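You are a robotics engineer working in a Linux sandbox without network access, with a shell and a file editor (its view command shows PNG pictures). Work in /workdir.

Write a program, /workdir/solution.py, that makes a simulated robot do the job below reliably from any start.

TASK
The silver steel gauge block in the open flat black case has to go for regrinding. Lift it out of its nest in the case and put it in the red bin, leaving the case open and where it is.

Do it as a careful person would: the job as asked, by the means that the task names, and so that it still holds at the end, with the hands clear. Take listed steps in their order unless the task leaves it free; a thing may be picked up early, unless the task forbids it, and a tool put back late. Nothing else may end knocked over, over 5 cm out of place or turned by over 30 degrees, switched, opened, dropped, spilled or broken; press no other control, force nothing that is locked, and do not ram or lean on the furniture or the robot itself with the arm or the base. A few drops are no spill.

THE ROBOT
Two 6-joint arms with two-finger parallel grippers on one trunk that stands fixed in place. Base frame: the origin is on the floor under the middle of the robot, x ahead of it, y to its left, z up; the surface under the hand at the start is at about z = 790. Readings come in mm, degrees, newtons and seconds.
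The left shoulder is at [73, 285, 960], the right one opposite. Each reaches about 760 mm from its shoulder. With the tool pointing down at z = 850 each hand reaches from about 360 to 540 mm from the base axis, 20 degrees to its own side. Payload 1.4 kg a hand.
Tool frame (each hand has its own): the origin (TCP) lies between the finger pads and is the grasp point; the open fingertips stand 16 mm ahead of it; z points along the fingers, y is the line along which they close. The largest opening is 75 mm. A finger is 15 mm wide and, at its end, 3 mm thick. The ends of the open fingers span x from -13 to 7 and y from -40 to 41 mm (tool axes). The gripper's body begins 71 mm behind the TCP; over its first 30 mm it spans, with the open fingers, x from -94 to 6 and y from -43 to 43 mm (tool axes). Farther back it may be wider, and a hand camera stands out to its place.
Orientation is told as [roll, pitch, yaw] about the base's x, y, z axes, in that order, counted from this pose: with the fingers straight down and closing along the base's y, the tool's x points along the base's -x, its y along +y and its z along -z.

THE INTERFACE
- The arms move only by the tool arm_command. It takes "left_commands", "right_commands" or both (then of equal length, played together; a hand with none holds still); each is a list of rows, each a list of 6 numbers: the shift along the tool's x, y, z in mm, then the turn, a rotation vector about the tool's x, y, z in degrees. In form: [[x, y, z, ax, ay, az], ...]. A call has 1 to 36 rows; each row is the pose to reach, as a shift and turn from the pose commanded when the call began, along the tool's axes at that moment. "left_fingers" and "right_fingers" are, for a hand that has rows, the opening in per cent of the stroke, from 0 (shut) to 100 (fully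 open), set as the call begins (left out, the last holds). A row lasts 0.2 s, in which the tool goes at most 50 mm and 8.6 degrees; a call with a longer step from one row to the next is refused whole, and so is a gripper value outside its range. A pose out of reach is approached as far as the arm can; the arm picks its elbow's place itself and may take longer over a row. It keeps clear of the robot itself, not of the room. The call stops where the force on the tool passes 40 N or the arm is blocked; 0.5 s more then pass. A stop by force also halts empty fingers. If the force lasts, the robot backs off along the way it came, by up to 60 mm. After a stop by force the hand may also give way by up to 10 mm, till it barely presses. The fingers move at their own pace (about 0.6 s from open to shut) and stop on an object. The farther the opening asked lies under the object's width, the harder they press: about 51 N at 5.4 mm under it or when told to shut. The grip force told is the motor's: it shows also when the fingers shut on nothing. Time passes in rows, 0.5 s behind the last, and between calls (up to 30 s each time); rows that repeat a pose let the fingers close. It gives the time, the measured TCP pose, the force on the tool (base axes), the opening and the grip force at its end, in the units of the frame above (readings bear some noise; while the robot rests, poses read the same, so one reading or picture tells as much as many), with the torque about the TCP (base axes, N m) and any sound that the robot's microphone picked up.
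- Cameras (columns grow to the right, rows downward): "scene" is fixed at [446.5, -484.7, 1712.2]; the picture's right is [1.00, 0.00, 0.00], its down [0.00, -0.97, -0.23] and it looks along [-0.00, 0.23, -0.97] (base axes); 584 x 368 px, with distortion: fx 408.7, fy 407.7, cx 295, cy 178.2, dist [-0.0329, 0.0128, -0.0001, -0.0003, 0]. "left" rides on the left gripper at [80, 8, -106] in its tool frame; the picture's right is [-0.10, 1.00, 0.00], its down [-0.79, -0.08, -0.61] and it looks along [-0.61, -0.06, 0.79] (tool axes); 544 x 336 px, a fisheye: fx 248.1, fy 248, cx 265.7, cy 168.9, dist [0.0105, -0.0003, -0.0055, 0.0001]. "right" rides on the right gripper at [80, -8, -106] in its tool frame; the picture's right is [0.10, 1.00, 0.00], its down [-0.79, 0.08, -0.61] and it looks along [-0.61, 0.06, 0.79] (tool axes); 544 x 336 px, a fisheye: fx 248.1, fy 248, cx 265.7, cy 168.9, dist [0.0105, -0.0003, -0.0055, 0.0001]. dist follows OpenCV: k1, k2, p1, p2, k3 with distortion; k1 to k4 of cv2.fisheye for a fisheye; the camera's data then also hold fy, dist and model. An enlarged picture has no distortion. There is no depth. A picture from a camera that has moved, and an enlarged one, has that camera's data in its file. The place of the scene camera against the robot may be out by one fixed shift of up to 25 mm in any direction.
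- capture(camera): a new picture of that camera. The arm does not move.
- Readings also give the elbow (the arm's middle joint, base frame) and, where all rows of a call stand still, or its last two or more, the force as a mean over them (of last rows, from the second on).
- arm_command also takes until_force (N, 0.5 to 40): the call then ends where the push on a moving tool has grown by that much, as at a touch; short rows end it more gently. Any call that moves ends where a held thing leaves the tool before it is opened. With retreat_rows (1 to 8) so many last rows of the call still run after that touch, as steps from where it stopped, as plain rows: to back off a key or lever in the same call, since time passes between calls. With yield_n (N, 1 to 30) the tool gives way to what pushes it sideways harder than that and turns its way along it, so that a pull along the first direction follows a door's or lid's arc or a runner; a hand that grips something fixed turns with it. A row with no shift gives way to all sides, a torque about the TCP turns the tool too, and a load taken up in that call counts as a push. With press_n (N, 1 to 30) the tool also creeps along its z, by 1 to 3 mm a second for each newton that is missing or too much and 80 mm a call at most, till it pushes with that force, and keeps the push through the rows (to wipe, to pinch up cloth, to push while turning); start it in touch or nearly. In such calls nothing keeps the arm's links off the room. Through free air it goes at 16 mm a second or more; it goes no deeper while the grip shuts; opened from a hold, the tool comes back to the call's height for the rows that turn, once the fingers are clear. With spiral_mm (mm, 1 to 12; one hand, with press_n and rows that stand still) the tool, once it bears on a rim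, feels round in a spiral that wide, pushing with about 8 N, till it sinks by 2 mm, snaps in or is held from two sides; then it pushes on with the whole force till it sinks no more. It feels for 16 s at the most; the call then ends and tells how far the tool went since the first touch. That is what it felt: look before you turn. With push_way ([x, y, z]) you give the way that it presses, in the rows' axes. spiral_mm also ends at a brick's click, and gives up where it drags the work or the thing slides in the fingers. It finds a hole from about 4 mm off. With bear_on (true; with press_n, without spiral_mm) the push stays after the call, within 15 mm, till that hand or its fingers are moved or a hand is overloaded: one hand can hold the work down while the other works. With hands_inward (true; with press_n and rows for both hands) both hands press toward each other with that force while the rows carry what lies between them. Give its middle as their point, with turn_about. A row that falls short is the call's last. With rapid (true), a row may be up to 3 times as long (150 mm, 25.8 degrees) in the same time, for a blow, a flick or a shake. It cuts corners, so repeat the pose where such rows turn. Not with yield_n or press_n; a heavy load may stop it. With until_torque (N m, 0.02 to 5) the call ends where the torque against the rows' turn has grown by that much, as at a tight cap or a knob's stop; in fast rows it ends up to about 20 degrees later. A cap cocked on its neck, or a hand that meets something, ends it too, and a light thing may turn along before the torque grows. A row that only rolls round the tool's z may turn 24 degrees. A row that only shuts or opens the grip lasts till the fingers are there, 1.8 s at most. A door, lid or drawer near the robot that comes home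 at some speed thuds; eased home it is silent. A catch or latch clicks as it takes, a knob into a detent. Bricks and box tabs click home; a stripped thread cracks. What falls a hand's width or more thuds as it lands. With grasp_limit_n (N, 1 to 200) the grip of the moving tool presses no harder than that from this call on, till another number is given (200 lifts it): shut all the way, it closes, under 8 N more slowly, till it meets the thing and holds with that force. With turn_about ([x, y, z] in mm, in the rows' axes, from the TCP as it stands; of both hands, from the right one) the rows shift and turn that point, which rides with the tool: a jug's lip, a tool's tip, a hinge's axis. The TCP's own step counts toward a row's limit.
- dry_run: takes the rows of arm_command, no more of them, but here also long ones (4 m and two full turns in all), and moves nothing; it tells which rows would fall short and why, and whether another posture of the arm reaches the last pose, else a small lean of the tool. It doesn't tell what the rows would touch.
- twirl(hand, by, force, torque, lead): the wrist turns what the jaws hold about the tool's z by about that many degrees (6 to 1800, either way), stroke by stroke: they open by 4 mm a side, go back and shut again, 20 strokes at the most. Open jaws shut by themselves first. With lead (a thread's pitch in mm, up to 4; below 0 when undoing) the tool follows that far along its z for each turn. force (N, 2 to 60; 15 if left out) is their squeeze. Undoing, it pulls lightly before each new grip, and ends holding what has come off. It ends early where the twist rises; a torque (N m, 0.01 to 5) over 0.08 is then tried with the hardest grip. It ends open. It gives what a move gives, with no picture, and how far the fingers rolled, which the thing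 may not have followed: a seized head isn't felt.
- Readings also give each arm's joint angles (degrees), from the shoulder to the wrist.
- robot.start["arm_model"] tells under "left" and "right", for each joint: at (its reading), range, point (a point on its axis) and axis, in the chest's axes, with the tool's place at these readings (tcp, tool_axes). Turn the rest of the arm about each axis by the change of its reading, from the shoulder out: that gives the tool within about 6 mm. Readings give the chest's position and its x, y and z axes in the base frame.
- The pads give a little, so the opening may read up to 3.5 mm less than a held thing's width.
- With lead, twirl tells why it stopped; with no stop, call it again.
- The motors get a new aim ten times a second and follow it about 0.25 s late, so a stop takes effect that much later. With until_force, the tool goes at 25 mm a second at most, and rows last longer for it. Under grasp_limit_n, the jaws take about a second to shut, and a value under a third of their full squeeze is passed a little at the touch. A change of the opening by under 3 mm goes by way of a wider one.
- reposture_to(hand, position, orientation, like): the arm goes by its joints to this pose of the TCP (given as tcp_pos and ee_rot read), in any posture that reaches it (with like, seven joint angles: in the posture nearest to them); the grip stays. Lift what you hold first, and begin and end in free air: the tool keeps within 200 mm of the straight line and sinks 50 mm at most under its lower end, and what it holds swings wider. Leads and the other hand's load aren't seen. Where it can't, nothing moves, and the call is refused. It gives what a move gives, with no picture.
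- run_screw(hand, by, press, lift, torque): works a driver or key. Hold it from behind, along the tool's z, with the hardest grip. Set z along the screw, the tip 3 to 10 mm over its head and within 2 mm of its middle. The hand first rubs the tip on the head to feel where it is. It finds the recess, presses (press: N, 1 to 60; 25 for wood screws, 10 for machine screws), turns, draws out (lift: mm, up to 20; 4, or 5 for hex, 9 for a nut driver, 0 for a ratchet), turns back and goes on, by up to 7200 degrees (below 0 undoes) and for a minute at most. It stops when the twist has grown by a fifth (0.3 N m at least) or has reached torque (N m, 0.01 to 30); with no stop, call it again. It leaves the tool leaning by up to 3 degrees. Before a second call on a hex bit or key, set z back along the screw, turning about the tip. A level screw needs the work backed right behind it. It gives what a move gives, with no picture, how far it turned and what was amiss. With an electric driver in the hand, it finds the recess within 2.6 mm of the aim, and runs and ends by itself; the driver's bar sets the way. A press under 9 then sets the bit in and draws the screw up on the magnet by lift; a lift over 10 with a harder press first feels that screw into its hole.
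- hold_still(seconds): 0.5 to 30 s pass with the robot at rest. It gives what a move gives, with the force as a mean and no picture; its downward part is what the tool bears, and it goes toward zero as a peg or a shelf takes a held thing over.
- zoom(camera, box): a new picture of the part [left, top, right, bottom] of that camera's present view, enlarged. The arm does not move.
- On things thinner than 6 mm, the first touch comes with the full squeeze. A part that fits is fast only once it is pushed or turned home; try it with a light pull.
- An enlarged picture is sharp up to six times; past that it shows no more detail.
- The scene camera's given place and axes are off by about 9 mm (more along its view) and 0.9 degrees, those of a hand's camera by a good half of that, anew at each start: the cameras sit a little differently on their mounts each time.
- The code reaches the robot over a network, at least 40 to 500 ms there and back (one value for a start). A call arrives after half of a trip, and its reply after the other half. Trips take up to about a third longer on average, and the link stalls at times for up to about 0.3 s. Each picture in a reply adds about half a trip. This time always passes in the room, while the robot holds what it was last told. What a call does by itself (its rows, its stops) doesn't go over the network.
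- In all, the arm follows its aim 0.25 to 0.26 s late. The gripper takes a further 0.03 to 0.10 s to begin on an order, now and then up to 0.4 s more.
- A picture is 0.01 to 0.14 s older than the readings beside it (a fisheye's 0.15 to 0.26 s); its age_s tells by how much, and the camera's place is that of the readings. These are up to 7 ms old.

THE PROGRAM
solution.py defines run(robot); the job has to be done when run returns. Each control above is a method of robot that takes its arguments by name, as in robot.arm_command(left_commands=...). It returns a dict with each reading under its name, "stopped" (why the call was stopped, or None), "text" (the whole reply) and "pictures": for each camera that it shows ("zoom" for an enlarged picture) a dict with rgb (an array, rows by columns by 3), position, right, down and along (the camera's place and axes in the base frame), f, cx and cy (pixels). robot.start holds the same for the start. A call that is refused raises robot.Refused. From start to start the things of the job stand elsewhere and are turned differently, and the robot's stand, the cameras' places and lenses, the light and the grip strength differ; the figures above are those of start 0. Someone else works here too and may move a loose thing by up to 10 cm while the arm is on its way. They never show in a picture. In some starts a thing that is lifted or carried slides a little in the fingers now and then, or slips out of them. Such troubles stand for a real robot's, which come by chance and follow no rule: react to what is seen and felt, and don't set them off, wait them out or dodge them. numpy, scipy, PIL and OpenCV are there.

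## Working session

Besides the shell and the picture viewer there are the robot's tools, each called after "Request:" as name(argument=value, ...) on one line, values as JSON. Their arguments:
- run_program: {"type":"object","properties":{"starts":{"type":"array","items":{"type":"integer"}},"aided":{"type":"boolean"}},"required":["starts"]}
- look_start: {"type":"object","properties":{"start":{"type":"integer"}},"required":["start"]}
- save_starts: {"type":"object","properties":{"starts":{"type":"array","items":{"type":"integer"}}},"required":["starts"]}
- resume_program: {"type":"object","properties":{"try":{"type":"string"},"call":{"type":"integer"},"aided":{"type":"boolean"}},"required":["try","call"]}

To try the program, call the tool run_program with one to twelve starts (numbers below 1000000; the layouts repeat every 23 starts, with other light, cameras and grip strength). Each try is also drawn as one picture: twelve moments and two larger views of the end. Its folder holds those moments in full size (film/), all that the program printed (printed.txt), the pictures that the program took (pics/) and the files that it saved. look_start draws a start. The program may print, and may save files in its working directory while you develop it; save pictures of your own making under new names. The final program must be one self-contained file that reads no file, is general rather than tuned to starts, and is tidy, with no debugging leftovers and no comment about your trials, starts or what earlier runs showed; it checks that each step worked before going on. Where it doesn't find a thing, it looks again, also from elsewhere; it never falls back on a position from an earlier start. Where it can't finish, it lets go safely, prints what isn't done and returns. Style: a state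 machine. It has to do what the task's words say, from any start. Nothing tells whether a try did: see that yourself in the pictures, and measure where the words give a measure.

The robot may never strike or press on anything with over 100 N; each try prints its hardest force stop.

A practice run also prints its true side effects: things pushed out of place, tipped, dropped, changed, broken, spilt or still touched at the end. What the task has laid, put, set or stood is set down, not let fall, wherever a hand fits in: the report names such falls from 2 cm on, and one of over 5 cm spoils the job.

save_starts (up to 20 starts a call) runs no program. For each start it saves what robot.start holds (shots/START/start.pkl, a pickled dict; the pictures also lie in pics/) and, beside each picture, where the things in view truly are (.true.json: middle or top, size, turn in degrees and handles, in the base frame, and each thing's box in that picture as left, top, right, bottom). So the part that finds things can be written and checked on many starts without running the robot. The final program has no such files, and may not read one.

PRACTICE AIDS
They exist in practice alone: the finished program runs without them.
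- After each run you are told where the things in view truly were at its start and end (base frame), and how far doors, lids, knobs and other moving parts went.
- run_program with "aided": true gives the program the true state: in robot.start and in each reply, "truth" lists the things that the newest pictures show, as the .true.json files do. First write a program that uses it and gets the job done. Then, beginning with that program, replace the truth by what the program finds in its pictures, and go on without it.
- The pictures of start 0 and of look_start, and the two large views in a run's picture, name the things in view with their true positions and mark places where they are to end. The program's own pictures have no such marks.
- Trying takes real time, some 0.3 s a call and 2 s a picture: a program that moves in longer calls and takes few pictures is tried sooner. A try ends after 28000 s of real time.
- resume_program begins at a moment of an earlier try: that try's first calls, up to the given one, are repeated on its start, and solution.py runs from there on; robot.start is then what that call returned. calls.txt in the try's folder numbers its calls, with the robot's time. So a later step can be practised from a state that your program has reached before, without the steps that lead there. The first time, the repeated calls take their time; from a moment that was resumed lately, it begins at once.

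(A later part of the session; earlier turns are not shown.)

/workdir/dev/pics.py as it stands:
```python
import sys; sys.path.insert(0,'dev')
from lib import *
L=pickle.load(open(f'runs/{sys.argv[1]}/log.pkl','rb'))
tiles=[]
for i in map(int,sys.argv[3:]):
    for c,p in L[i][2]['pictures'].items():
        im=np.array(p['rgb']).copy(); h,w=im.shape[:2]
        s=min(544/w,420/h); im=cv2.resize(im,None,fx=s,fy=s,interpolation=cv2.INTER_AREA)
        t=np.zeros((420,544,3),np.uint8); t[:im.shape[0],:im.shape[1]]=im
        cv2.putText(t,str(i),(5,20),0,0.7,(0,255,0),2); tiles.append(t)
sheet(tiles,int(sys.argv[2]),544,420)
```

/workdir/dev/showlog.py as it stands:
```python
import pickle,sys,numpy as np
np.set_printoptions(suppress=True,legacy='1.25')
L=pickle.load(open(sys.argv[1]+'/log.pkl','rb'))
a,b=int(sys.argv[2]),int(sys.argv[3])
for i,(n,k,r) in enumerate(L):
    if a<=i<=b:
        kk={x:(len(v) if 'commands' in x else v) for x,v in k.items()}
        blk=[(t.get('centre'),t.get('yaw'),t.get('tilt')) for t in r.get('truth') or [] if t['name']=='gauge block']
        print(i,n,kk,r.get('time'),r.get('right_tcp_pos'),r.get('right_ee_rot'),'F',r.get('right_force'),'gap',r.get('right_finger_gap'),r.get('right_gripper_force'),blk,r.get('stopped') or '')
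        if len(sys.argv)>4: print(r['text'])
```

Request:
run_program(starts=[66,68,71,74,75,76,77,78,79,80], aided=true)

```text
start 66: the program ran to its end; ended at 277 s after 225 calls; force stops 0; side effects: none; picture: runs/027_start66/film.png
truly, at the start (base frame, mm): gauge block middle [550.0, -118.0, 798.0], turned -90.0 degrees; rework bin top [677.0, -298.0, 794.0], turned -66.0 degrees; gauge case middle [550.0, -80.0, 796.0], turned -90.0 degrees; gauge case lid middle [612.0, -80.0, 846.0], turned to 110.0 degrees (shut 0.0, open 110.0); bit case middle [647.0, -79.0, 813.0], turned -86.0 degrees; bit case lid middle [651.0, -79.0, 805.0], turned to -0.0 degrees (shut 0.0, open 110.0)
truly, at the end (base frame, mm): gauge block middle [628.0, -336.0, 798.0], turned 21.0 degrees; rework bin top [677.0, -298.0, 794.0], turned -66.0 degrees; rework bin middle [677.0, -298.0, 852.0], turned -66.0 degrees; gauge case middle [564.0, -72.0, 796.0], turned -87.0 degrees; gauge case lid middle [625.0, -69.0, 846.0], turned to 110.0 degrees (shut 0.0, open 110.0)
truly, parts that move: gauge case lid turns from 0 (shut) to 110 (open) degrees: 110 at the start, 109.5 to 110 on the way, 110 at the end; bit case lid turns from 0 (shut) to 110 (open) degrees: -0 at the start, -0 to -0 on the way, -0 at the end
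clear_left_arm survey calibrate view_bin view_case view_block plan approach grip lift verify view_block plan approach grip lift verify view_block plan approach grip lift verify view_block plan approach grip lift verify view_block plan approach grip lift verify view_block plan approach grip lift enter_bin set_down check_case rest report
inject carry 0.19
the block has slipped out of the fingers
inject lean (0, -74)
the block has slipped out of the fingers
inject carry 0.16
the block has slipped out of the fingers
the block has slipped out of the fingers
the block has slipped out of the fingers
done: the gauge block lies in the red bin, and the case is open in its place

start 68: the program ran to its end; ended at 293 s after 272 calls; force stops 0; side effects: none; picture: runs/027_start68/film.png
truly, at the start (base frame, mm): gauge block middle [550.0, -168.0, 798.0], turned -90.0 degrees; rework bin top [526.0, -410.0, 794.0], turned -103.0 degrees; rework bin middle [526.0, -410.0, 852.0], turned -103.0 degrees; gauge case middle [550.0, -130.0, 796.0], turned -90.0 degrees; gauge case lid middle [612.0, -130.0, 846.0], turned to 110.0 degrees (shut 0.0, open 110.0); bit case middle [647.0, -129.0, 813.0], turned -86.0 degrees; bit case lid middle [651.0, -129.0, 805.0], turned to -0.0 degrees (shut 0.0, open 110.0)
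truly, at the end (base frame, mm): gauge block middle [499.0, -403.0, 804.0], turned -10.0 degrees; rework bin top [526.0, -410.0, 794.0], turned -103.0 degrees; rework bin middle [526.0, -410.0, 852.0], turned -103.0 degrees; gauge case middle [549.0, -127.0, 796.0], turned -90.0 degrees; gauge case lid middle [611.0, -128.0, 846.0], turned to 110.0 degrees (shut 0.0, open 110.0); bit case middle [647.0, -129.0, 813.0], turned -86.0 degrees
truly, parts that move: gauge case lid turns from 0 (shut) to 110 (open) degrees: 110 at the start, 109.9 to 110 on the way, 110 at the end; bit case lid turns from 0 (shut) to 110 (open) degrees: -0 at the start, -0 to -0 on the way, -0 at the end
clear_left_arm survey calibrate view_bin view_case view_block plan approach view_block plan approach grip lift verify view_block plan approach grip view_block plan approach grip lift verify view_block plan approach grip lift verify view_block plan approach grip lift verify view_block plan approach grip view_block plan approach grip lift enter_bin set_down check_case rest report
inject carry 0.07
the block has slipped out of the fingers
inject lift 5
the block has slipped out of the fingers
inject lift 5
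the block has slipped out of the fingers
the block has slipped out of the fingers
done: the gauge block lies in the red bin, and the case is open in its place

start 71: the program ran to its end; ended at 216 s after 190 calls; force stops 0; side effects: none; picture: runs/027_start71/film.png
truly, at the start (base frame, mm): gauge block middle [600.0, -168.0, 798.0], turned -90.0 degrees; rework bin top [516.0, -450.0, 794.0], turned -159.0 degrees; rework bin middle [516.0, -450.0, 852.0], turned -159.0 degrees; gauge case middle [600.0, -130.0, 796.0], turned -90.0 degrees; gauge case lid middle [662.0, -130.0, 846.0], turned to 110.0 degrees (shut 0.0, open 110.0)
truly, at the end (base frame, mm): gauge block middle [504.0, -439.0, 798.0], turned -68.0 degrees; rework bin top [516.0, -450.0, 794.0], turned -159.0 degrees; rework bin middle [516.0, -450.0, 852.0], turned -159.0 degrees; gauge case middle [601.0, -127.0, 796.0], turned -90.0 degrees; gauge case lid middle [662.0, -127.0, 846.0], turned to 110.0 degrees (shut 0.0, open 110.0)
truly, parts that move: gauge case lid turns from 0 (shut) to 110 (open) degrees: 110 at the start, 110 to 110 on the way, 110 at the end; bit case lid turns from 0 (shut) to 110 (open) degrees: -0 at the start, -0 to -0 on the way, -0 at the end
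clear_left_arm survey calibrate view_bin view_case view_block plan approach grip lift verify view_block view_block plan approach grip lift verify view_block plan approach grip lift verify view_block view_block plan approach grip lift enter_bin set_down check_case rest report
inject carry 0.26
the block has slipped out of the fingers
inject carry 0.1
the block has slipped out of the fingers
inject lean (0, -61)
the block has slipped out of the fingers
done: the gauge block lies in the red bin, and the case is open in its place

start 74: the program ran to its end; ended at 245 s after 163 calls; force stops 0; side effects: none; picture: runs/027_start74/film.png
truly, at the start (base frame, mm): gauge block middle [600.0, -118.0, 798.0], turned -90.0 degrees; rework bin top [666.0, -315.0, 794.0], turned 15.0 degrees; rework bin middle [666.0, -315.0, 852.0], turned 15.0 degrees; gauge case middle [600.0, -80.0, 796.0], turned -90.0 degrees; gauge case lid middle [662.0, -80.0, 846.0], turned to 110.0 degrees (shut 0.0, open 110.0); bit case middle [697.0, -79.0, 813.0], turned -86.0 degrees; bit case lid middle [701.0, -79.0, 805.0], turned to -0.0 degrees (shut 0.0, open 110.0)
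truly, at the end (base frame, mm): gauge block middle [713.0, -323.0, 798.0], turned -162.0 degrees; rework bin top [666.0, -315.0, 794.0], turned 15.0 degrees; rework bin middle [666.0, -315.0, 852.0], turned 15.0 degrees
truly, parts that move: gauge case lid turns from 0 (shut) to 110 (open) degrees: 110 at the start, 110 to 110 on the way, 110 at the end; bit case lid turns from 0 (shut) to 110 (open) degrees: -0 at the start, -0 to -0 on the way, -0 at the end
clear_left_arm survey calibrate view_bin view_case view_block plan approach grip lift verify view_block plan approach grip lift verify view_block plan approach grip lift verify view_block plan approach grip lift enter_bin set_down check_case rest report
inject lift 5
the block has slipped out of the fingers
inject lean (-36, 10)
the block has slipped out of the fingers
inject carry 0.31
the block has slipped out of the fingers
done: the gauge block lies in the red bin, and the case is open in its place

start 75: the program ran to its end; ended at 202 s after 163 calls; force stops 0; side effects: none; picture: runs/027_start75/film.png
truly, at the start (base frame, mm): gauge block middle [600.0, -118.0, 798.0], turned -90.0 degrees; rework bin top [629.0, -398.0, 794.0], turned 176.0 degrees; rework bin middle [629.0, -398.0, 852.0], turned 176.0 degrees; gauge case middle [600.0, -80.0, 796.0], turned -90.0 degrees; gauge case lid middle [662.0, -80.0, 846.0], turned to 110.0 degrees (shut 0.0, open 110.0)
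truly, at the end (base frame, mm): gauge block middle [672.0, -371.0, 804.0], turned -19.0 degrees; rework bin top [629.0, -398.0, 794.0], turned 176.0 degrees; rework bin middle [629.0, -398.0, 852.0], turned 176.0 degrees; gauge case middle [601.0, -83.0, 796.0], turned -91.0 degrees
truly, parts that move: gauge case lid turns from 0 (shut) to 110 (open) degrees: 110 at the start, 103 to 110 on the way, 109.9 at the end; bit case lid turns from 0 (shut) to 110 (open) degrees: -0 at the start, -0 to -0 on the way, -0 at the end
clear_left_arm survey calibrate view_bin view_case view_block plan approach grip lift verify view_block plan approach grip lift verify view_block plan approach grip lift verify view_block plan approach grip lift enter_bin set_down check_case rest report
inject lift 5
the block has slipped out of the fingers
inject lift 5
the block has slipped out of the fingers
inject lift 5
the block has slipped out of the fingers
done: the gauge block lies in the red bin, and the case is open in its place

start 76: the program ran to its end; ended at 538 s after 387 calls; force stops 1, the hardest at 40 N; side effects: black case piece3 was dropped, not set down; gauge block was let fall 15 cm into its place; picture: runs/027_start76/film.png
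truly, at the start (base frame, mm): gauge block middle [600.0, -168.0, 798.0], turned -90.0 degrees; rework bin top [511.0, -457.0, 794.0], turned -22.0 degrees; rework bin middle [511.0, -457.0, 852.0], turned -22.0 degrees
truly, at the end (base frame, mm): gauge block middle [562.0, -251.0, 794.0], turned 89.0 degrees; rework bin top [511.0, -457.0, 794.0], turned -22.0 degrees; rework bin middle [511.0, -457.0, 852.0], turned -22.0 degrees; gauge case middle [600.0, -130.0, 796.0], turned -90.0 degrees; gauge case lid middle [662.0, -130.0, 846.0], turned to 110.0 degrees (shut 0.0, open 110.0)
truly, parts that move: gauge case lid turns from 0 (shut) to 110 (open) degrees: 110 at the start, 110 to 110 on the way, 110 at the end; bit case lid turns from 0 (shut) to 110 (open) degrees: -0 at the start, -0 to -0 on the way, -0 at the end
clear_left_arm survey calibrate view_bin view_case view_block plan approach grip lift verify view_block plan approach grip lift verify view_block plan approach grip lift verify view_block plan approach drag view_block plan approach grip view_block plan approach grip view_block plan approach grip view_block plan approach grip view_block plan approach grip view_block plan approach grip view_block plan approach drag view_block plan approach drag view_block plan approach drag view_block plan approach grip view_block put_back rest report
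inject lift 6
the block has slipped out of the fingers
inject carry 0.15
the block has slipped out of the fingers
inject lean (0, -74)
the block has slipped out of the fingers
not done: no progress at the step 'plan'

start 77: the program ran to its end; ended at 201 s after 176 calls; force stops 0; side effects: none; picture: runs/027_start77/film.png
truly, at the start (base frame, mm): gauge block middle [550.0, -118.0, 798.0], turned -90.0 degrees; rework bin top [490.0, -344.0, 794.0], turned -50.0 degrees; rework bin middle [490.0, -344.0, 852.0], turned -50.0 degrees; gauge case middle [550.0, -80.0, 796.0], turned -90.0 degrees; gauge case lid middle [612.0, -80.0, 846.0], turned to 110.0 degrees (shut 0.0, open 110.0); bit case middle [647.0, -79.0, 813.0], turned -86.0 degrees; bit case lid middle [651.0, -79.0, 805.0], turned to -0.0 degrees (shut 0.0, open 110.0); fuse pack middle [687.0, -72.0, 799.0], turned -88.0 degrees
truly, at the end (base frame, mm): gauge block middle [490.0, -347.0, 798.0], turned 40.0 degrees; rework bin top [490.0, -344.0, 794.0], turned -50.0 degrees; rework bin middle [490.0, -344.0, 852.0], turned -50.0 degrees; gauge case middle [550.0, -80.0, 796.0], turned -90.0 degrees; gauge case lid middle [612.0, -79.0, 846.0], turned to 110.0 degrees (shut 0.0, open 110.0)
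truly, parts that move: gauge case lid turns from 0 (shut) to 110 (open) degrees: 110 at the start, 109.3 to 110 on the way, 110 at the end; bit case lid turns from 0 (shut) to 110 (open) degrees: -0 at the start, -0 to -0 on the way, -0 at the end
clear_left_arm survey calibrate view_bin view_case view_block plan approach view_block plan approach grip lift verify view_block plan approach grip lift verify view_block plan approach grip lift verify view_block plan approach grip lift enter_bin set_down check_case rest report
inject lift 5
the block has slipped out of the fingers
inject lift 6
the block has slipped out of the fingers
inject carry 0.08
the block has slipped out of the fingers
done: the gauge block lies in the red bin, and the case is open in its place

start 78: the program ran to its end; ended at 256 s after 173 calls; force stops 0; side effects: none; picture: runs/027_start78/film.png
truly, at the start (base frame, mm): gauge block middle [600.0, -118.0, 798.0], turned -90.0 degrees; rework bin top [558.0, -457.0, 794.0], turned 171.0 degrees; rework bin middle [558.0, -457.0, 852.0], turned 171.0 degrees; gauge case middle [600.0, -80.0, 796.0], turned -90.0 degrees; gauge case lid middle [662.0, -80.0, 846.0], turned to 110.0 degrees (shut 0.0, open 110.0)
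truly, at the end (base frame, mm): gauge block middle [564.0, -454.0, 798.0], turned 172.0 degrees; rework bin top [558.0, -457.0, 794.0], turned 171.0 degrees; rework bin middle [558.0, -457.0, 852.0], turned 171.0 degrees; gauge case middle [601.0, -80.0, 796.0], turned -90.0 degrees
truly, parts that move: gauge case lid turns from 0 (shut) to 110 (open) degrees: 110 at the start, 110 to 110 on the way, 110 at the end; bit case lid turns from 0 (shut) to 110 (open) degrees: -0 at the start, -0 to -0 on the way, -0 at the end
clear_left_arm survey calibrate view_bin view_case view_block plan approach grip lift verify view_block plan approach grip lift verify view_block plan approach grip lift verify view_block plan approach grip lift verify view_block plan approach grip lift enter_bin set_down check_case rest report
inject lift 5
the block has slipped out of the fingers
inject lift 7
the block has slipped out of the fingers
inject lift 5
the block has slipped out of the fingers
the block has slipped out of the fingers
done: the gauge block lies in the red bin, and the case is open in its place

start 79: the program ran to its end; ended at 215 s after 171 calls; force stops 0; side effects: none; picture: runs/027_start79/film.png
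truly, at the start (base frame, mm): gauge block middle [550.0, -118.0, 798.0], turned -90.0 degrees; rework bin top [456.0, -418.0, 794.0], turned 146.0 degrees; rework bin middle [456.0, -418.0, 852.0], turned 146.0 degrees; gauge case middle [550.0, -80.0, 796.0], turned -90.0 degrees; gauge case lid middle [612.0, -80.0, 846.0], turned to 110.0 degrees (shut 0.0, open 110.0)
truly, at the end (base frame, mm): gauge block middle [486.0, -389.0, 798.0], turned -160.0 degrees; rework bin top [456.0, -418.0, 794.0], turned 146.0 degrees; rework bin middle [456.0, -418.0, 852.0], turned 146.0 degrees; gauge case middle [552.0, -78.0, 796.0], turned -90.0 degrees; gauge case lid middle [614.0, -78.0, 846.0], turned to 110.0 degrees (shut 0.0, open 110.0)
truly, parts that move: gauge case lid turns from 0 (shut) to 110 (open) degrees: 110 at the start, 110 to 110 on the way, 110 at the end; bit case lid turns from 0 (shut) to 110 (open) degrees: -0 at the start, -0 to -0 on the way, -0 at the end
clear_left_arm survey calibrate view_bin view_case view_block plan approach grip lift verify view_block plan approach grip lift verify view_block plan approach grip lift verify view_block plan approach grip lift enter_bin verify check_case rest report
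inject carry 0.21
the block has slipped out of the fingers
inject lift 5
the block has slipped out of the fingers
inject lift 7
the block has slipped out of the fingers
the block has slipped out of the fingers
done: the gauge block lies in the red bin, and the case is open in its place

start 80: the program ran to its end; ended at 500 s after 412 calls; force stops 0; side effects: none; picture: runs/027_start80/film.png
truly, at the start (base frame, mm): gauge block middle [600.0, -118.0, 798.0], turned -90.0 degrees; rework bin top [507.0, -313.0, 794.0], turned 132.0 degrees; rework bin middle [507.0, -313.0, 852.0], turned 132.0 degrees; gauge case middle [600.0, -80.0, 796.0], turned -90.0 degrees; gauge case lid middle [662.0, -80.0, 846.0], turned to 110.0 degrees (shut 0.0, open 110.0)
truly, at the end (base frame, mm): 
truly, parts that move: gauge case lid turns from 0 (shut) to 110 (open) degrees: 110 at the start, 110 to 110 on the way, 110 at the end; bit case lid turns from 0 (shut) to 110 (open) degrees: -0 at the start, -0 to -0 on the way, -0 at the end
clear_left_arm survey calibrate view_bin view_case view_block plan approach view_block plan approach grip lift verify view_block plan approach grip lift verify view_block plan approach drag view_block plan approach grip lift verify view_block view_block plan approach drag view_block plan approach grip view_block plan approach drag view_block plan approach drag view_block plan approach grip view_block plan approach grip view_block plan approach grip view_block plan approach grip view_block plan approach grip view_block put_back rest report
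inject carry 0.22
the block has slipped out of the fingers
inject lean (-10, 62)
the block has slipped out of the fingers
inject lean (0, -74)
the block has slipped out of the fingers
not done: no progress at the step 'plan'
```

```bash
cd /workdir; for s in 76 80; do echo == $s; awk '/inject lean \(0, -74\)/{f=1} f' runs/027_start$s/log.txt | grep "inject\|TRUTH gauge block\|press \|grasp \| s  drag\| s  grip\|gap \|by \|CALL\| at \|near" | cut -c1-170 | head -60; done
```

```text
== 76
inject lean (0, -74)
      TRUTH gauge block ([617.0, -215.0, 794.0], 91.0, 180)
      grasp 41 0.1 20 [ 627. -207.  815.   44.   -6.    7.]
      press 11 9.0 [ 635. -211.  825.   29.   -0.   55.]
      by [ -8. -25.  -1.]
 190.8 s  drag
      TRUTH gauge block ([617.0, -222.0, 794.0], 90.0, 180)
      TRUTH gauge block ([613.0, -235.0, 794.0], 90.0, 180)
      grasp 8 8.9 38 [ 628. -230.  815.   44.   -6.    6.]
 227.4 s  grip
      near [-34.3   4.2  -1.1]
      near [-33.3   1.8  -0.1]
      near [-31.4  -0.8   0.6]
      grasp 8 8.9 38 [ 628. -231.  815.   44.   -6.    6.]
 258.6 s  grip
      near [-33.4   0.6   0.1]
      grasp 8 8.9 38 [ 628. -231.  814.   45.   -6.    6.]
 284.4 s  grip
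      near [-33.9   0.6   0.1]
      grasp 8 9.0 38 [ 628. -231.  814.   44.   -6.    6.]
 310.2 s  grip
      near [-33.    1.4  -0.4]
      grasp 8 8.9 38 [ 628. -231.  814.   44.   -6.    6.]
 335.9 s  grip
      near [-32.9   1.   -0.1]
      grasp 8 9.0 38 [ 629. -231.  814.   44.   -6.    6.]
 361.7 s  grip
      near [-33.7   1.9   0.4]
      near [-32.2   1.5   1.3]
      grasp 8 8.9 38 [ 628. -231.  814.   44.   -6.    6.]
      press 10 9.0 [ 633. -232.  825.   31.   -1.   26.]
      by [-26.   1.  -2.]
 400.1 s  drag
      TRUTH gauge block ([614.0, -235.0, 794.0], 90.0, 180)
      TRUTH gauge block ([607.0, -233.0, 794.0], 89.0, 180)
      TRUTH gauge block ([593.0, -232.0, 794.0], 89.0, 180)
      grasp 9 7.6 35 [ 609. -226.  815.   34.   -6.    7.]
      press 8 9.0 [ 612. -228.  824.   29.   -1.   -8.]
      by [-21. -15.  -1.]
 444.8 s  drag
      TRUTH gauge block ([592.0, -235.0, 794.0], 89.0, 180)
      TRUTH gauge block ([580.0, -249.0, 794.0], 89.0, 180)
      grasp 5 9.0 38 [ 597. -246.  814.   28.   -4.    7.]
      press 7 9.0 [ 600. -248.  823.   24.   -1.   -1.]
      by [-26.   1.  -2.]
 489.5 s  drag
      TRUTH gauge block ([563.0, -251.0, 794.0], 89.0, 180)
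      TRUTH gauge block ([562.0, -251.0, 794.0], 89.0, 180)
      grasp 4 9.0 38 [ 580. -248.  813.   19.   -3.    7.]
 520.1 s  grip
      near [-13.9   3.4 -14.4]
      near [-14.4  -0.5 -14.3]
not done: no progress at the step 'plan'
== 80
inject lean (0, -74)
      TRUTH gauge block ([605.0, -172.0, 794.0], 81.0, 180)
      grasp 122 0.9 26 [ 634. -169.  809.   39.  -23.   15.]
      press 25 9.0 [ 610. -159.  813.   40.  -36.  -28.]
      by [26.  1.  1.]
 225.4 s  drag
      grasp 101 4.0 28 [ 647. -174.  809.   45.  -23.   14.]
 257.6 s  grip
      near [-10.7   2.7   0.1]
      near [-7.   0.3  2. ]
      at [-2.2 -0.1 -1.7 -0.3  0.4 -0. ] [2.4, 1.0, 0.6]
      gap 0.0 20.0
      grasp 112 1.1 26 [ 626. -170.  809.   32.  -21.   17.]
      press 23 9.0 [ 611. -161.  813.   37.  -35.  -27.]
      by [26.  1.  1.]
 295.0 s  drag
      TRUTH gauge block ([604.0, -172.0, 794.0], 81.0, 180)
      grasp 118 0.6 26 [ 629. -172.  809.   34.  -21.   17.]
      press 23 9.0 [ 611. -163.  813.   37.  -34.  -28.]
      by [26.  1.  1.]
 334.2 s  drag
      grasp 103 4.3 29 [ 648. -175.  809.   46.  -24.   13.]
 365.6 s  grip
      near [-10.5   5.8   0.9]
      near [-4.2 -0.8  5.6]
      at [-0.8  1.  -1.7 -0.1  0.4 -0.1] [-2.8, -0.8, 0.0]
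      gap 0.0 20.0
      grasp 111 2.2 26 [ 631. -171.  809.   35.  -22.   16.]
 395.0 s  grip
      near [-6.1 -0.4 -2.4]
      at [ 0.7  1.  -2.  -0.  -0.3 -0.2] [0.0, 0.0, 0.8]
      gap 0.0 20.0
      grasp 94 4.6 29 [ 651. -173.  808.   49.  -24.   12.]
 423.1 s  grip
      near [-5.6  5.8  2.2]
      near [ 0.  -0.2  6.6]
      at [ 0.1  0.6 -0.7 -0.1  0.1 -0.3] [2.4, 2.0, 1.0]
      gap 0.0 20.0
      grasp 111 1.5 27 [ 627. -170.  808.   33.  -21.   17.]
 452.9 s  grip
      near [-2.7 -0.8 -4.3]
      at [-2.5 -1.3 -2.2 -0.5  0.7 -0.2] [3.4, 1.0, 1.1]
      gap 0.0 20.0
      grasp 95 4.1 28 [ 647. -173.  809.   45.  -24.   14.]
 480.8 s  grip
      near [-4.4  0.3 -5.2]
      at [-1.9 -0.9 -2.1 -0.2  0.2 -0.2] [0.6, 0.0, 1.0]
      gap 0.0 20.0
not done: no progress at the step 'plan'
```

```bash
cd /workdir; sed -n '/ 227.4 s  grip/,/ 258.6 s  grip/p' runs/027_start76/log.txt | cut -c1-200; grep -n "CALL" runs/027_start76/log.txt | cut -c1-260; echo; sed -n '/inject lean (0, -74)/,/ 257.6 s  grip/p' runs/027_start80/log.txt | cut -c1-200; python3 - <<'E'
import pickle
for run,a,b in(('027_start76',200,236),('027_start80',175,260)):
  L=pickle.load(open(f'runs/{run}/log.pkl','rb'))
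  t=0
  for i,(n,k,r) in enumerate(L):
    t=r.get('time',t)
    if a<t<b and n in('capture','zoom'): print(i,n[0],k['camera'][0],t,end=' | ')
  print()
E
```

```text
 227.4 s  grip
      near [-34.3   4.2  -1.1]
      case False
      shares [1.0, 0.93]
      block (30.0, 20.0, 9.0) loose [ 618.3 -232.5  809.1] 1.0 82 [-0.  -1.7  0.1 -0.1  0.  -0.2] in case [  -0. -108.    8.] [ -2.  -3. 100.]
      near [-33.3   1.8  -0.1]
      case False
      shares [1.0, 0.95]
      block (30.0, 20.0, 9.0) loose [ 618.4 -232.6  808.9] 1.0 82 [ 0.2 -0.1 -0.2 -0.2 -0.1  0. ] in case [  -0. -108.    8.] [ -2.  -3. 100.]
      near [-31.4  -0.8   0.6]
 241.1 s  view_block
      sight [ 619. -233.  801.] bin [ 523.6 -450.4  794.3] case [ 622.  -126.6  800.2]
      block (30.0, 20.0, 9.0) (array([ 634.2, -231.5,  807.2]), 1.0, 82, 'in case', array([  15., -105.,    6.]), array([ -2.,  -0., 100.]))
 243.5 s  plan
      grasp 8 8.9 38 [ 628. -231.  815.   44.   -6.    6.]
      release 8 23.1 [ 521. -479.  823.    4.   16.  -88.]
 243.5 s  approach
      scene change 0
      scene change 0
      case False
      shares [1.0, 0.54]
      block (30.0, 20.0, 9.0) loose [ 618.  -229.7  809.1] 1.0 82 [-16.1   1.9   1.9   1.2  -0.    0.7] in case [  -1. -103.    9.] [ -2.  -2. 100.]
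 258.6 s  grip
113:      CALL 110 stopped in row 2 (right hand): the force on the tool passed its limit at 40 N (the readings are from after the stop); the commanded pose is now the measured one [] [601.2, -199.4, 827.7] 18.7

inject lean (0, -74)
      TRUTH gauge block ([605.0, -172.0, 794.0], 81.0, 180)
the block has slipped out of the fingers
 178.9 s  verify
      scene blocks [((30.0, 9.0, 20.0), array([-102.,  118.,   23.]), 0.56, 36), ((20.0, 9.0, 30.0), array([-86., 119.,  33.]), 0.39, 18), ((30.0, 9.0, 20.0), array([ -72., -122.,   24.]), 0.51, 26), 
 187.8 s  view_block
      sight [ 608. -152.  794.] bin [ 519.6 -314.3  790.3] case [606.2 -77.1 788.9]
      block (30.0, 20.0, 9.0) (array([ 609.4, -169.4,  803.5]), 0.55, 45, 'in case', array([  1., -93.,  13.]), array([  2.,  -0., 100.]))
      leaning False
      leaning (0.55, 64, 'in case', array([ -9., -85.,  35.]), array([ -9., -39.,  92.]))
      leaning (0.51, 60, 'in case', array([ -5., -83.,  28.]), array([ -8., -40.,  91.]))
      leaning (0.56, 66, 'in case', array([  6., -84.,  -0.]), array([ -2., -24.,  97.]))
      leaning (0.56, 66, 'in case', array([ 39., -58.,  18.]), array([45.,  0., 89.]))
      block (20.0, 9.0, 30.0) (array([612.4, -38.8, 823.3]), 0.24, 11, 'in case', array([ 9., 38., 35.]), array([  1.,   1., 100.]))
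      block (30.0, 9.0, 20.0) (array([ 601.4, -167.7,  814.6]), 0.52, 33, 'in case', array([ -6., -91.,  24.]), array([  0.,  -2., 100.]))
      block (20.0, 9.0, 30.0) (array([ 588.9, -168.8,  824. ]), 0.22, 10, 'in case', array([-18., -92.,  34.]), array([ -1.,   0., 100.]))
      block (30.0, 9.0, 20.0) (array([ 629.3, -157.7,  815.5]), 0.2, 13, 'in case', array([ 22., -82.,  24.]), array([  0.,  -0., 100.]))
 193.5 s  view_block
      sight [605. -78. 793.] bin [ 522.9 -313.9  790.9] case [608.5 -75.6 791.2]
      block (30.0, 20.0, 9.0) (array([ 614.6, -167.9,  798.6]), 1.0, 82, 'in case', array([  3., -92.,   7.]), array([ -0.,   2., 100.]))
 201.9 s  plan
      grasp 122 0.9 26 [ 634. -169.  809.   39.  -23.   15.]
      press 25 9.0 [ 610. -159.  813.   40.  -36.  -28.]
      by [26.  1.  1.]
 201.9 s  approach
      case False
      shares [1.0, 0.95]
      block (30.0, 20.0, 9.0) loose [ 609.2 -172.6  799.3] 1.0 82 [-5.4 -4.7  0.7 -0.2  0.7 -1.1] in case [ -2. -97.   8.] [  1.   3. 100.]
      scene change 0
      case False
      shares [1.0, 0.95]
      block (30.0, 20.0, 9.0) loose [ 608.8 -173.5  799.3] 1.0 82 [-0.4 -1.  -0.   0.3  0.3 -0.1] in case [ -2. -98.   8.] [  2.   2. 100.]
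      scene change 1
      case False
      shares [1.0, 0.92]
      block (30.0, 20.0, 9.0) loose [ 608.1 -173.1  800. ] 1.0 82 [-0.8  0.5  0.8  0.2  0.2  0. ] in case [ -3. -98.   9.] [  2.   2. 100.]
      case False
      shares [1.0, 0.98]
      block (30.0, 20.0, 9.0) loose [ 607.4 -172.   800.7] 1.0 82 [-0.6  1.   0.7  0.1  0.1 -0. ] in case [ -4. -96.   9.] [  2.   2. 100.]
 225.4 s  drag
 239.3 s  view_block
      sight [ 634. -171.  793.] bin [ 523.2 -318.4  790. ] case [613.8 -77.8 791.1]
      block (30.0, 20.0, 9.0) (array([ 615.6, -171.6,  798.3]), 1.0, 82, 'in case', array([  0., -94.,   6.]), array([ -3.,   1., 100.]))
 243.2 s  plan
      grasp 101 4.0 28 [ 647. -174.  809.   45.  -23.   14.]
      release 6 18.2 [ 570. -268.  813.   44.   19.  -30.]
 243.2 s  approach
      scene change 0
      scene change 0
      case False
      shares [1.0, 0.93]
      block (30.0, 20.0, 9.0) loose [ 606.9 -173.   801.6] 1.0 82 [-8.7 -1.3  3.4 -0.2  1.5 -0.4] in case [ -9. -95.  10.] [ -0.   1. 100.]
 257.6 s  grip
145 c r 201.0 | 148 c r 205.4 | 151 c r 212.2 | 152 z r 212.2 | 153 z r 212.2 | 156 c r 221.0 | 158 c s 223.1 | 159 c r 223.1 | 161 c s 225.2 | 162 c r 225.2 | 164 c r 227.4 | 165 z r 227.4 | 168 c r 230.6 | 169 z r 230.6 | 171 c r 232.6 | 172 z r 232.6 | 
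153 c s 187.8 | 154 z s 187.8 | 156 c r 193.5 | 157 z r 193.5 | 158 z r 193.5 | 159 z r 193.5 | 160 z r 193.5 | 161 z r 193.5 | 162 z r 193.5 | 163 z r 193.5 | 164 z r 193.5 | 165 z r 193.5 | 166 z r 193.5 | 168 c r 201.9 | 169 z r 201.9 | 170 z r 201.9 | 173 c r 219.3 | 174 z r 219.3 | 176 c s 221.4 | 177 c r 221.4 | 178 z r 221.4 | 180 c s 223.4 | 181 c r 223.4 | 182 z r 223.4 | 184 c r 225.4 | 185 z r 225.4 | 192 c r 232.9 | 195 c r 236.6 | 198 c r 243.2 | 199 z r 243.2 | 200 z r 243.2 | 203 c r 252.5 | 205 c s 254.3 | 206 c r 254.3 | 208 c s 255.9 | 209 c r 255.9 | 211 c r 257.6 | 212 z r 257.6 | 214 c r 259.0 | 215 z r 259.0 | 
```

```bash
cd /workdir; python3 dev/showlog.py runs/027_start76 160 178 | grep arm_command | cut -c1-250; python3 dev/showlog.py runs/027_start76 106 112 | cut -c1-250; echo; python3 dev/showlog.py runs/027_start80 183 196 | grep arm_command| cut -c1-250; python3 dev/pics.py 027_start80 3 168 184 192 195 211 214
```

```text
160 arm_command {'right_commands': 4} 225.2 [628.4, -227.9, 907.2] [0.4, -47.2, -1.5] F [-1.3, 0.4, 2.4] gap 38.2 0.0 [([613.0, -235.0, 794.0], 90.0, 180)] 
163 arm_command {'right_commands': 4} 227.4 [634.4, -228.0, 865.1] [0.4, -47.3, -1.6] F [-0.1, -1.0, 2.6] gap 38.2 0.1 [([613.0, -235.0, 794.0], 90.0, 180)] 
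166 arm_command {'right_commands': 2} 229.4 [634.2, -230.4, 863.9] [0.3, -47.3, -1.6] F [-0.5, 0.8, 1.6] gap 38.2 0.0 [([613.0, -235.0, 794.0], 90.0, 180)] 
167 arm_command {'right_commands': 2} 230.6 [634.3, -232.0, 863.7] [0.3, -47.3, -1.6] F [-0.3, 1.1, 1.8] gap 38.2 0.1 [([613.0, -235.0, 794.0], 90.0, 180)] 
170 arm_command {'right_commands': 2} 232.6 [633.4, -234.5, 861.7] [0.2, -47.1, -1.6] F [0.4, 0.0, 0.9] gap 38.2 0.1 [([613.0, -235.0, 794.0], 90.0, 180)] 
173 arm_command {'right_commands': 8} 235.7 [616.5, -233.6, 819.7] [0.9, -44.9, -1.4] F [-0.3, 0.5, 1.8] gap 38.2 0.0 [([613.0, -235.0, 794.0], 90.0, 180)] 
174 arm_command {'right_commands': 3} 237.0 [616.4, -233.1, 819.6] [1.2, -45.1, -1.6] F [2.5, 0.3, 3.7] gap 37.8 0.0 [([613.0, -235.0, 794.0], 90.0, 180)] 
175 arm_command {'right_commands': 4} 238.6 [619.5, -232.9, 825.8] [1.6, -46.2, -2.0] F [5.7, 0.9, -1.5] gap 38.2 0.1 [([613.0, -235.0, 794.0], 90.0, 180)] 
176 arm_command {'right_commands': 9} 241.1 [607.0, -234.6, 989.5] [2.2, -47.6, -2.5] F [0.3, 0.6, -2.6] gap 38.2 0.0 [([613.0, -235.0, 794.0], 90.0, 180)] 
177 arm_command {'right_commands': 8} 243.5 [554.7, -244.2, 1002.4] [0.0, -24.5, 6.1] F [-8.8, -0.7, -4.3] gap 38.2 0.0 [([613.0, -235.0, 794.0], 90.0, 180)] 
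106 arm_command {'right_commands': 2} 141.0 [620.4, -198.6, 864.3] [-1.3, -23.9, 21.9] F [-12.9, -3.1, -1.9] gap 18.7 51.7 [([588.0, -209.0, 808.0], 112.0, 176)] 
107 arm_command {'right_commands': 2} 142.1 [608.4, -195.1, 846.0] [-0.5, -20.4, 21.8] F [-5.4, -0.9, -1.3] gap 18.7 52.2 [([598.0, -201.0, 823.0], 112.0, 180)] 
108 arm_command {'right_commands': 2} 143.3 [612.8, -196.1, 854.2] [-0.8, -21.7, 21.8] F [-17.4, -2.9, -2.8] gap 18.7 52.1 [([601.0, -201.0, 832.0], 112.0, 179)] 
109 arm_command {'right_commands': 2} 144.4 [611.0, -197.2, 848.9] [-0.6, -21.0, 21.7] F [-20.6, -4.5, -3.3] gap 18.7 52.0 [([599.0, -201.0, 826.0], 112.0, 180)] 
110 arm_command {'right_commands': 2} 145.5 [601.2, -199.4, 827.7] [0.1, -17.6, 21.4] F [12.0, 1.8, -1.2] gap 18.7 52.2 [([594.0, -203.0, 814.0], 112.0, 179)] stopped in row 2 (right hand): the force on the tool passed its limit at 40 N (the readings
111 arm_command {'right_commands': 4} 147.0 [616.8, -197.2, 838.0] [-0.7, -21.8, 21.7] F [6.6, 2.3, 0.3] gap 18.7 51.7 [([607.0, -200.0, 816.0], 112.0, 179)] 
112 arm_command {'right_commands': 3} 148.4 [619.3, -196.1, 843.0] [-0.9, -22.8, 21.8] F [0.9, 0.0, -0.3] gap 18.7 52.0 [([611.0, -200.0, 819.0], 112.0, 178)] 

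183 arm_command {'right_commands': 4} 225.4 [602.0, -164.9, 844.2] [-48.1, -20.4, 37.9] F [-3.2, -2.3, 1.1] gap 0.0 43.1 [([605.0, -172.0, 794.0], 81.0, 180)] 
186 arm_command {'right_commands': 2} 226.9 [602.1, -162.8, 843.1] [-47.9, -20.5, 37.9] F [-4.7, -4.8, 1.0] gap 0.0 43.3 [([605.0, -172.0, 794.0], 81.0, 180)] 
187 arm_command {'right_commands': 2} 227.9 [601.9, -161.1, 843.4] [-47.9, -20.7, 37.8] F [-6.1, -3.2, 0.3] gap 0.0 42.7 [([605.0, -172.0, 794.0], 81.0, 180)] 
188 arm_command {'right_commands': 2} 228.9 [601.8, -160.7, 843.4] [-47.8, -20.8, 37.7] F [-4.9, -4.3, -0.3] gap 0.0 42.6 [([605.0, -172.0, 794.0], 81.0, 180)] 
189 arm_command {'right_commands': 2} 229.8 [602.0, -159.4, 843.2] [-47.8, -20.8, 37.7] F [-6.2, -3.7, 1.2] gap 0.0 43.6 [([605.0, -172.0, 794.0], 81.0, 180)] 
190 arm_command {'right_commands': 6} 231.7 [604.3, -160.6, 816.4] [-47.6, -20.2, 37.4] F [-5.8, -2.8, 3.3] gap 0.0 42.5 [([605.0, -172.0, 794.0], 81.0, 180)] 
191 arm_command {'right_commands': 3} 232.9 [608.7, -160.0, 816.1] [-48.4, -21.8, 37.5] F [-0.6, 0.1, 2.9] gap 0.0 42.6 [([605.0, -172.0, 794.0], 81.0, 180)] 
193 arm_command {'right_commands': 8} 235.2 [626.0, -159.6, 808.2] [-47.5, -19.9, 37.4] F [-8.5, -3.8, 3.3] gap 0.0 43.1 [] 
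194 arm_command {'right_commands': 4} 236.6 [633.9, -157.5, 808.5] [-47.4, -19.6, 37.5] F [-10.8, -4.0, 2.9] gap 0.0 42.7 [] 
196 arm_command {'right_commands': 10} 239.3 [621.6, -164.3, 973.2] [-49.3, -24.7, 38.3] F [4.2, 2.1, -1.5] gap 0.0 43.1 [] 
```

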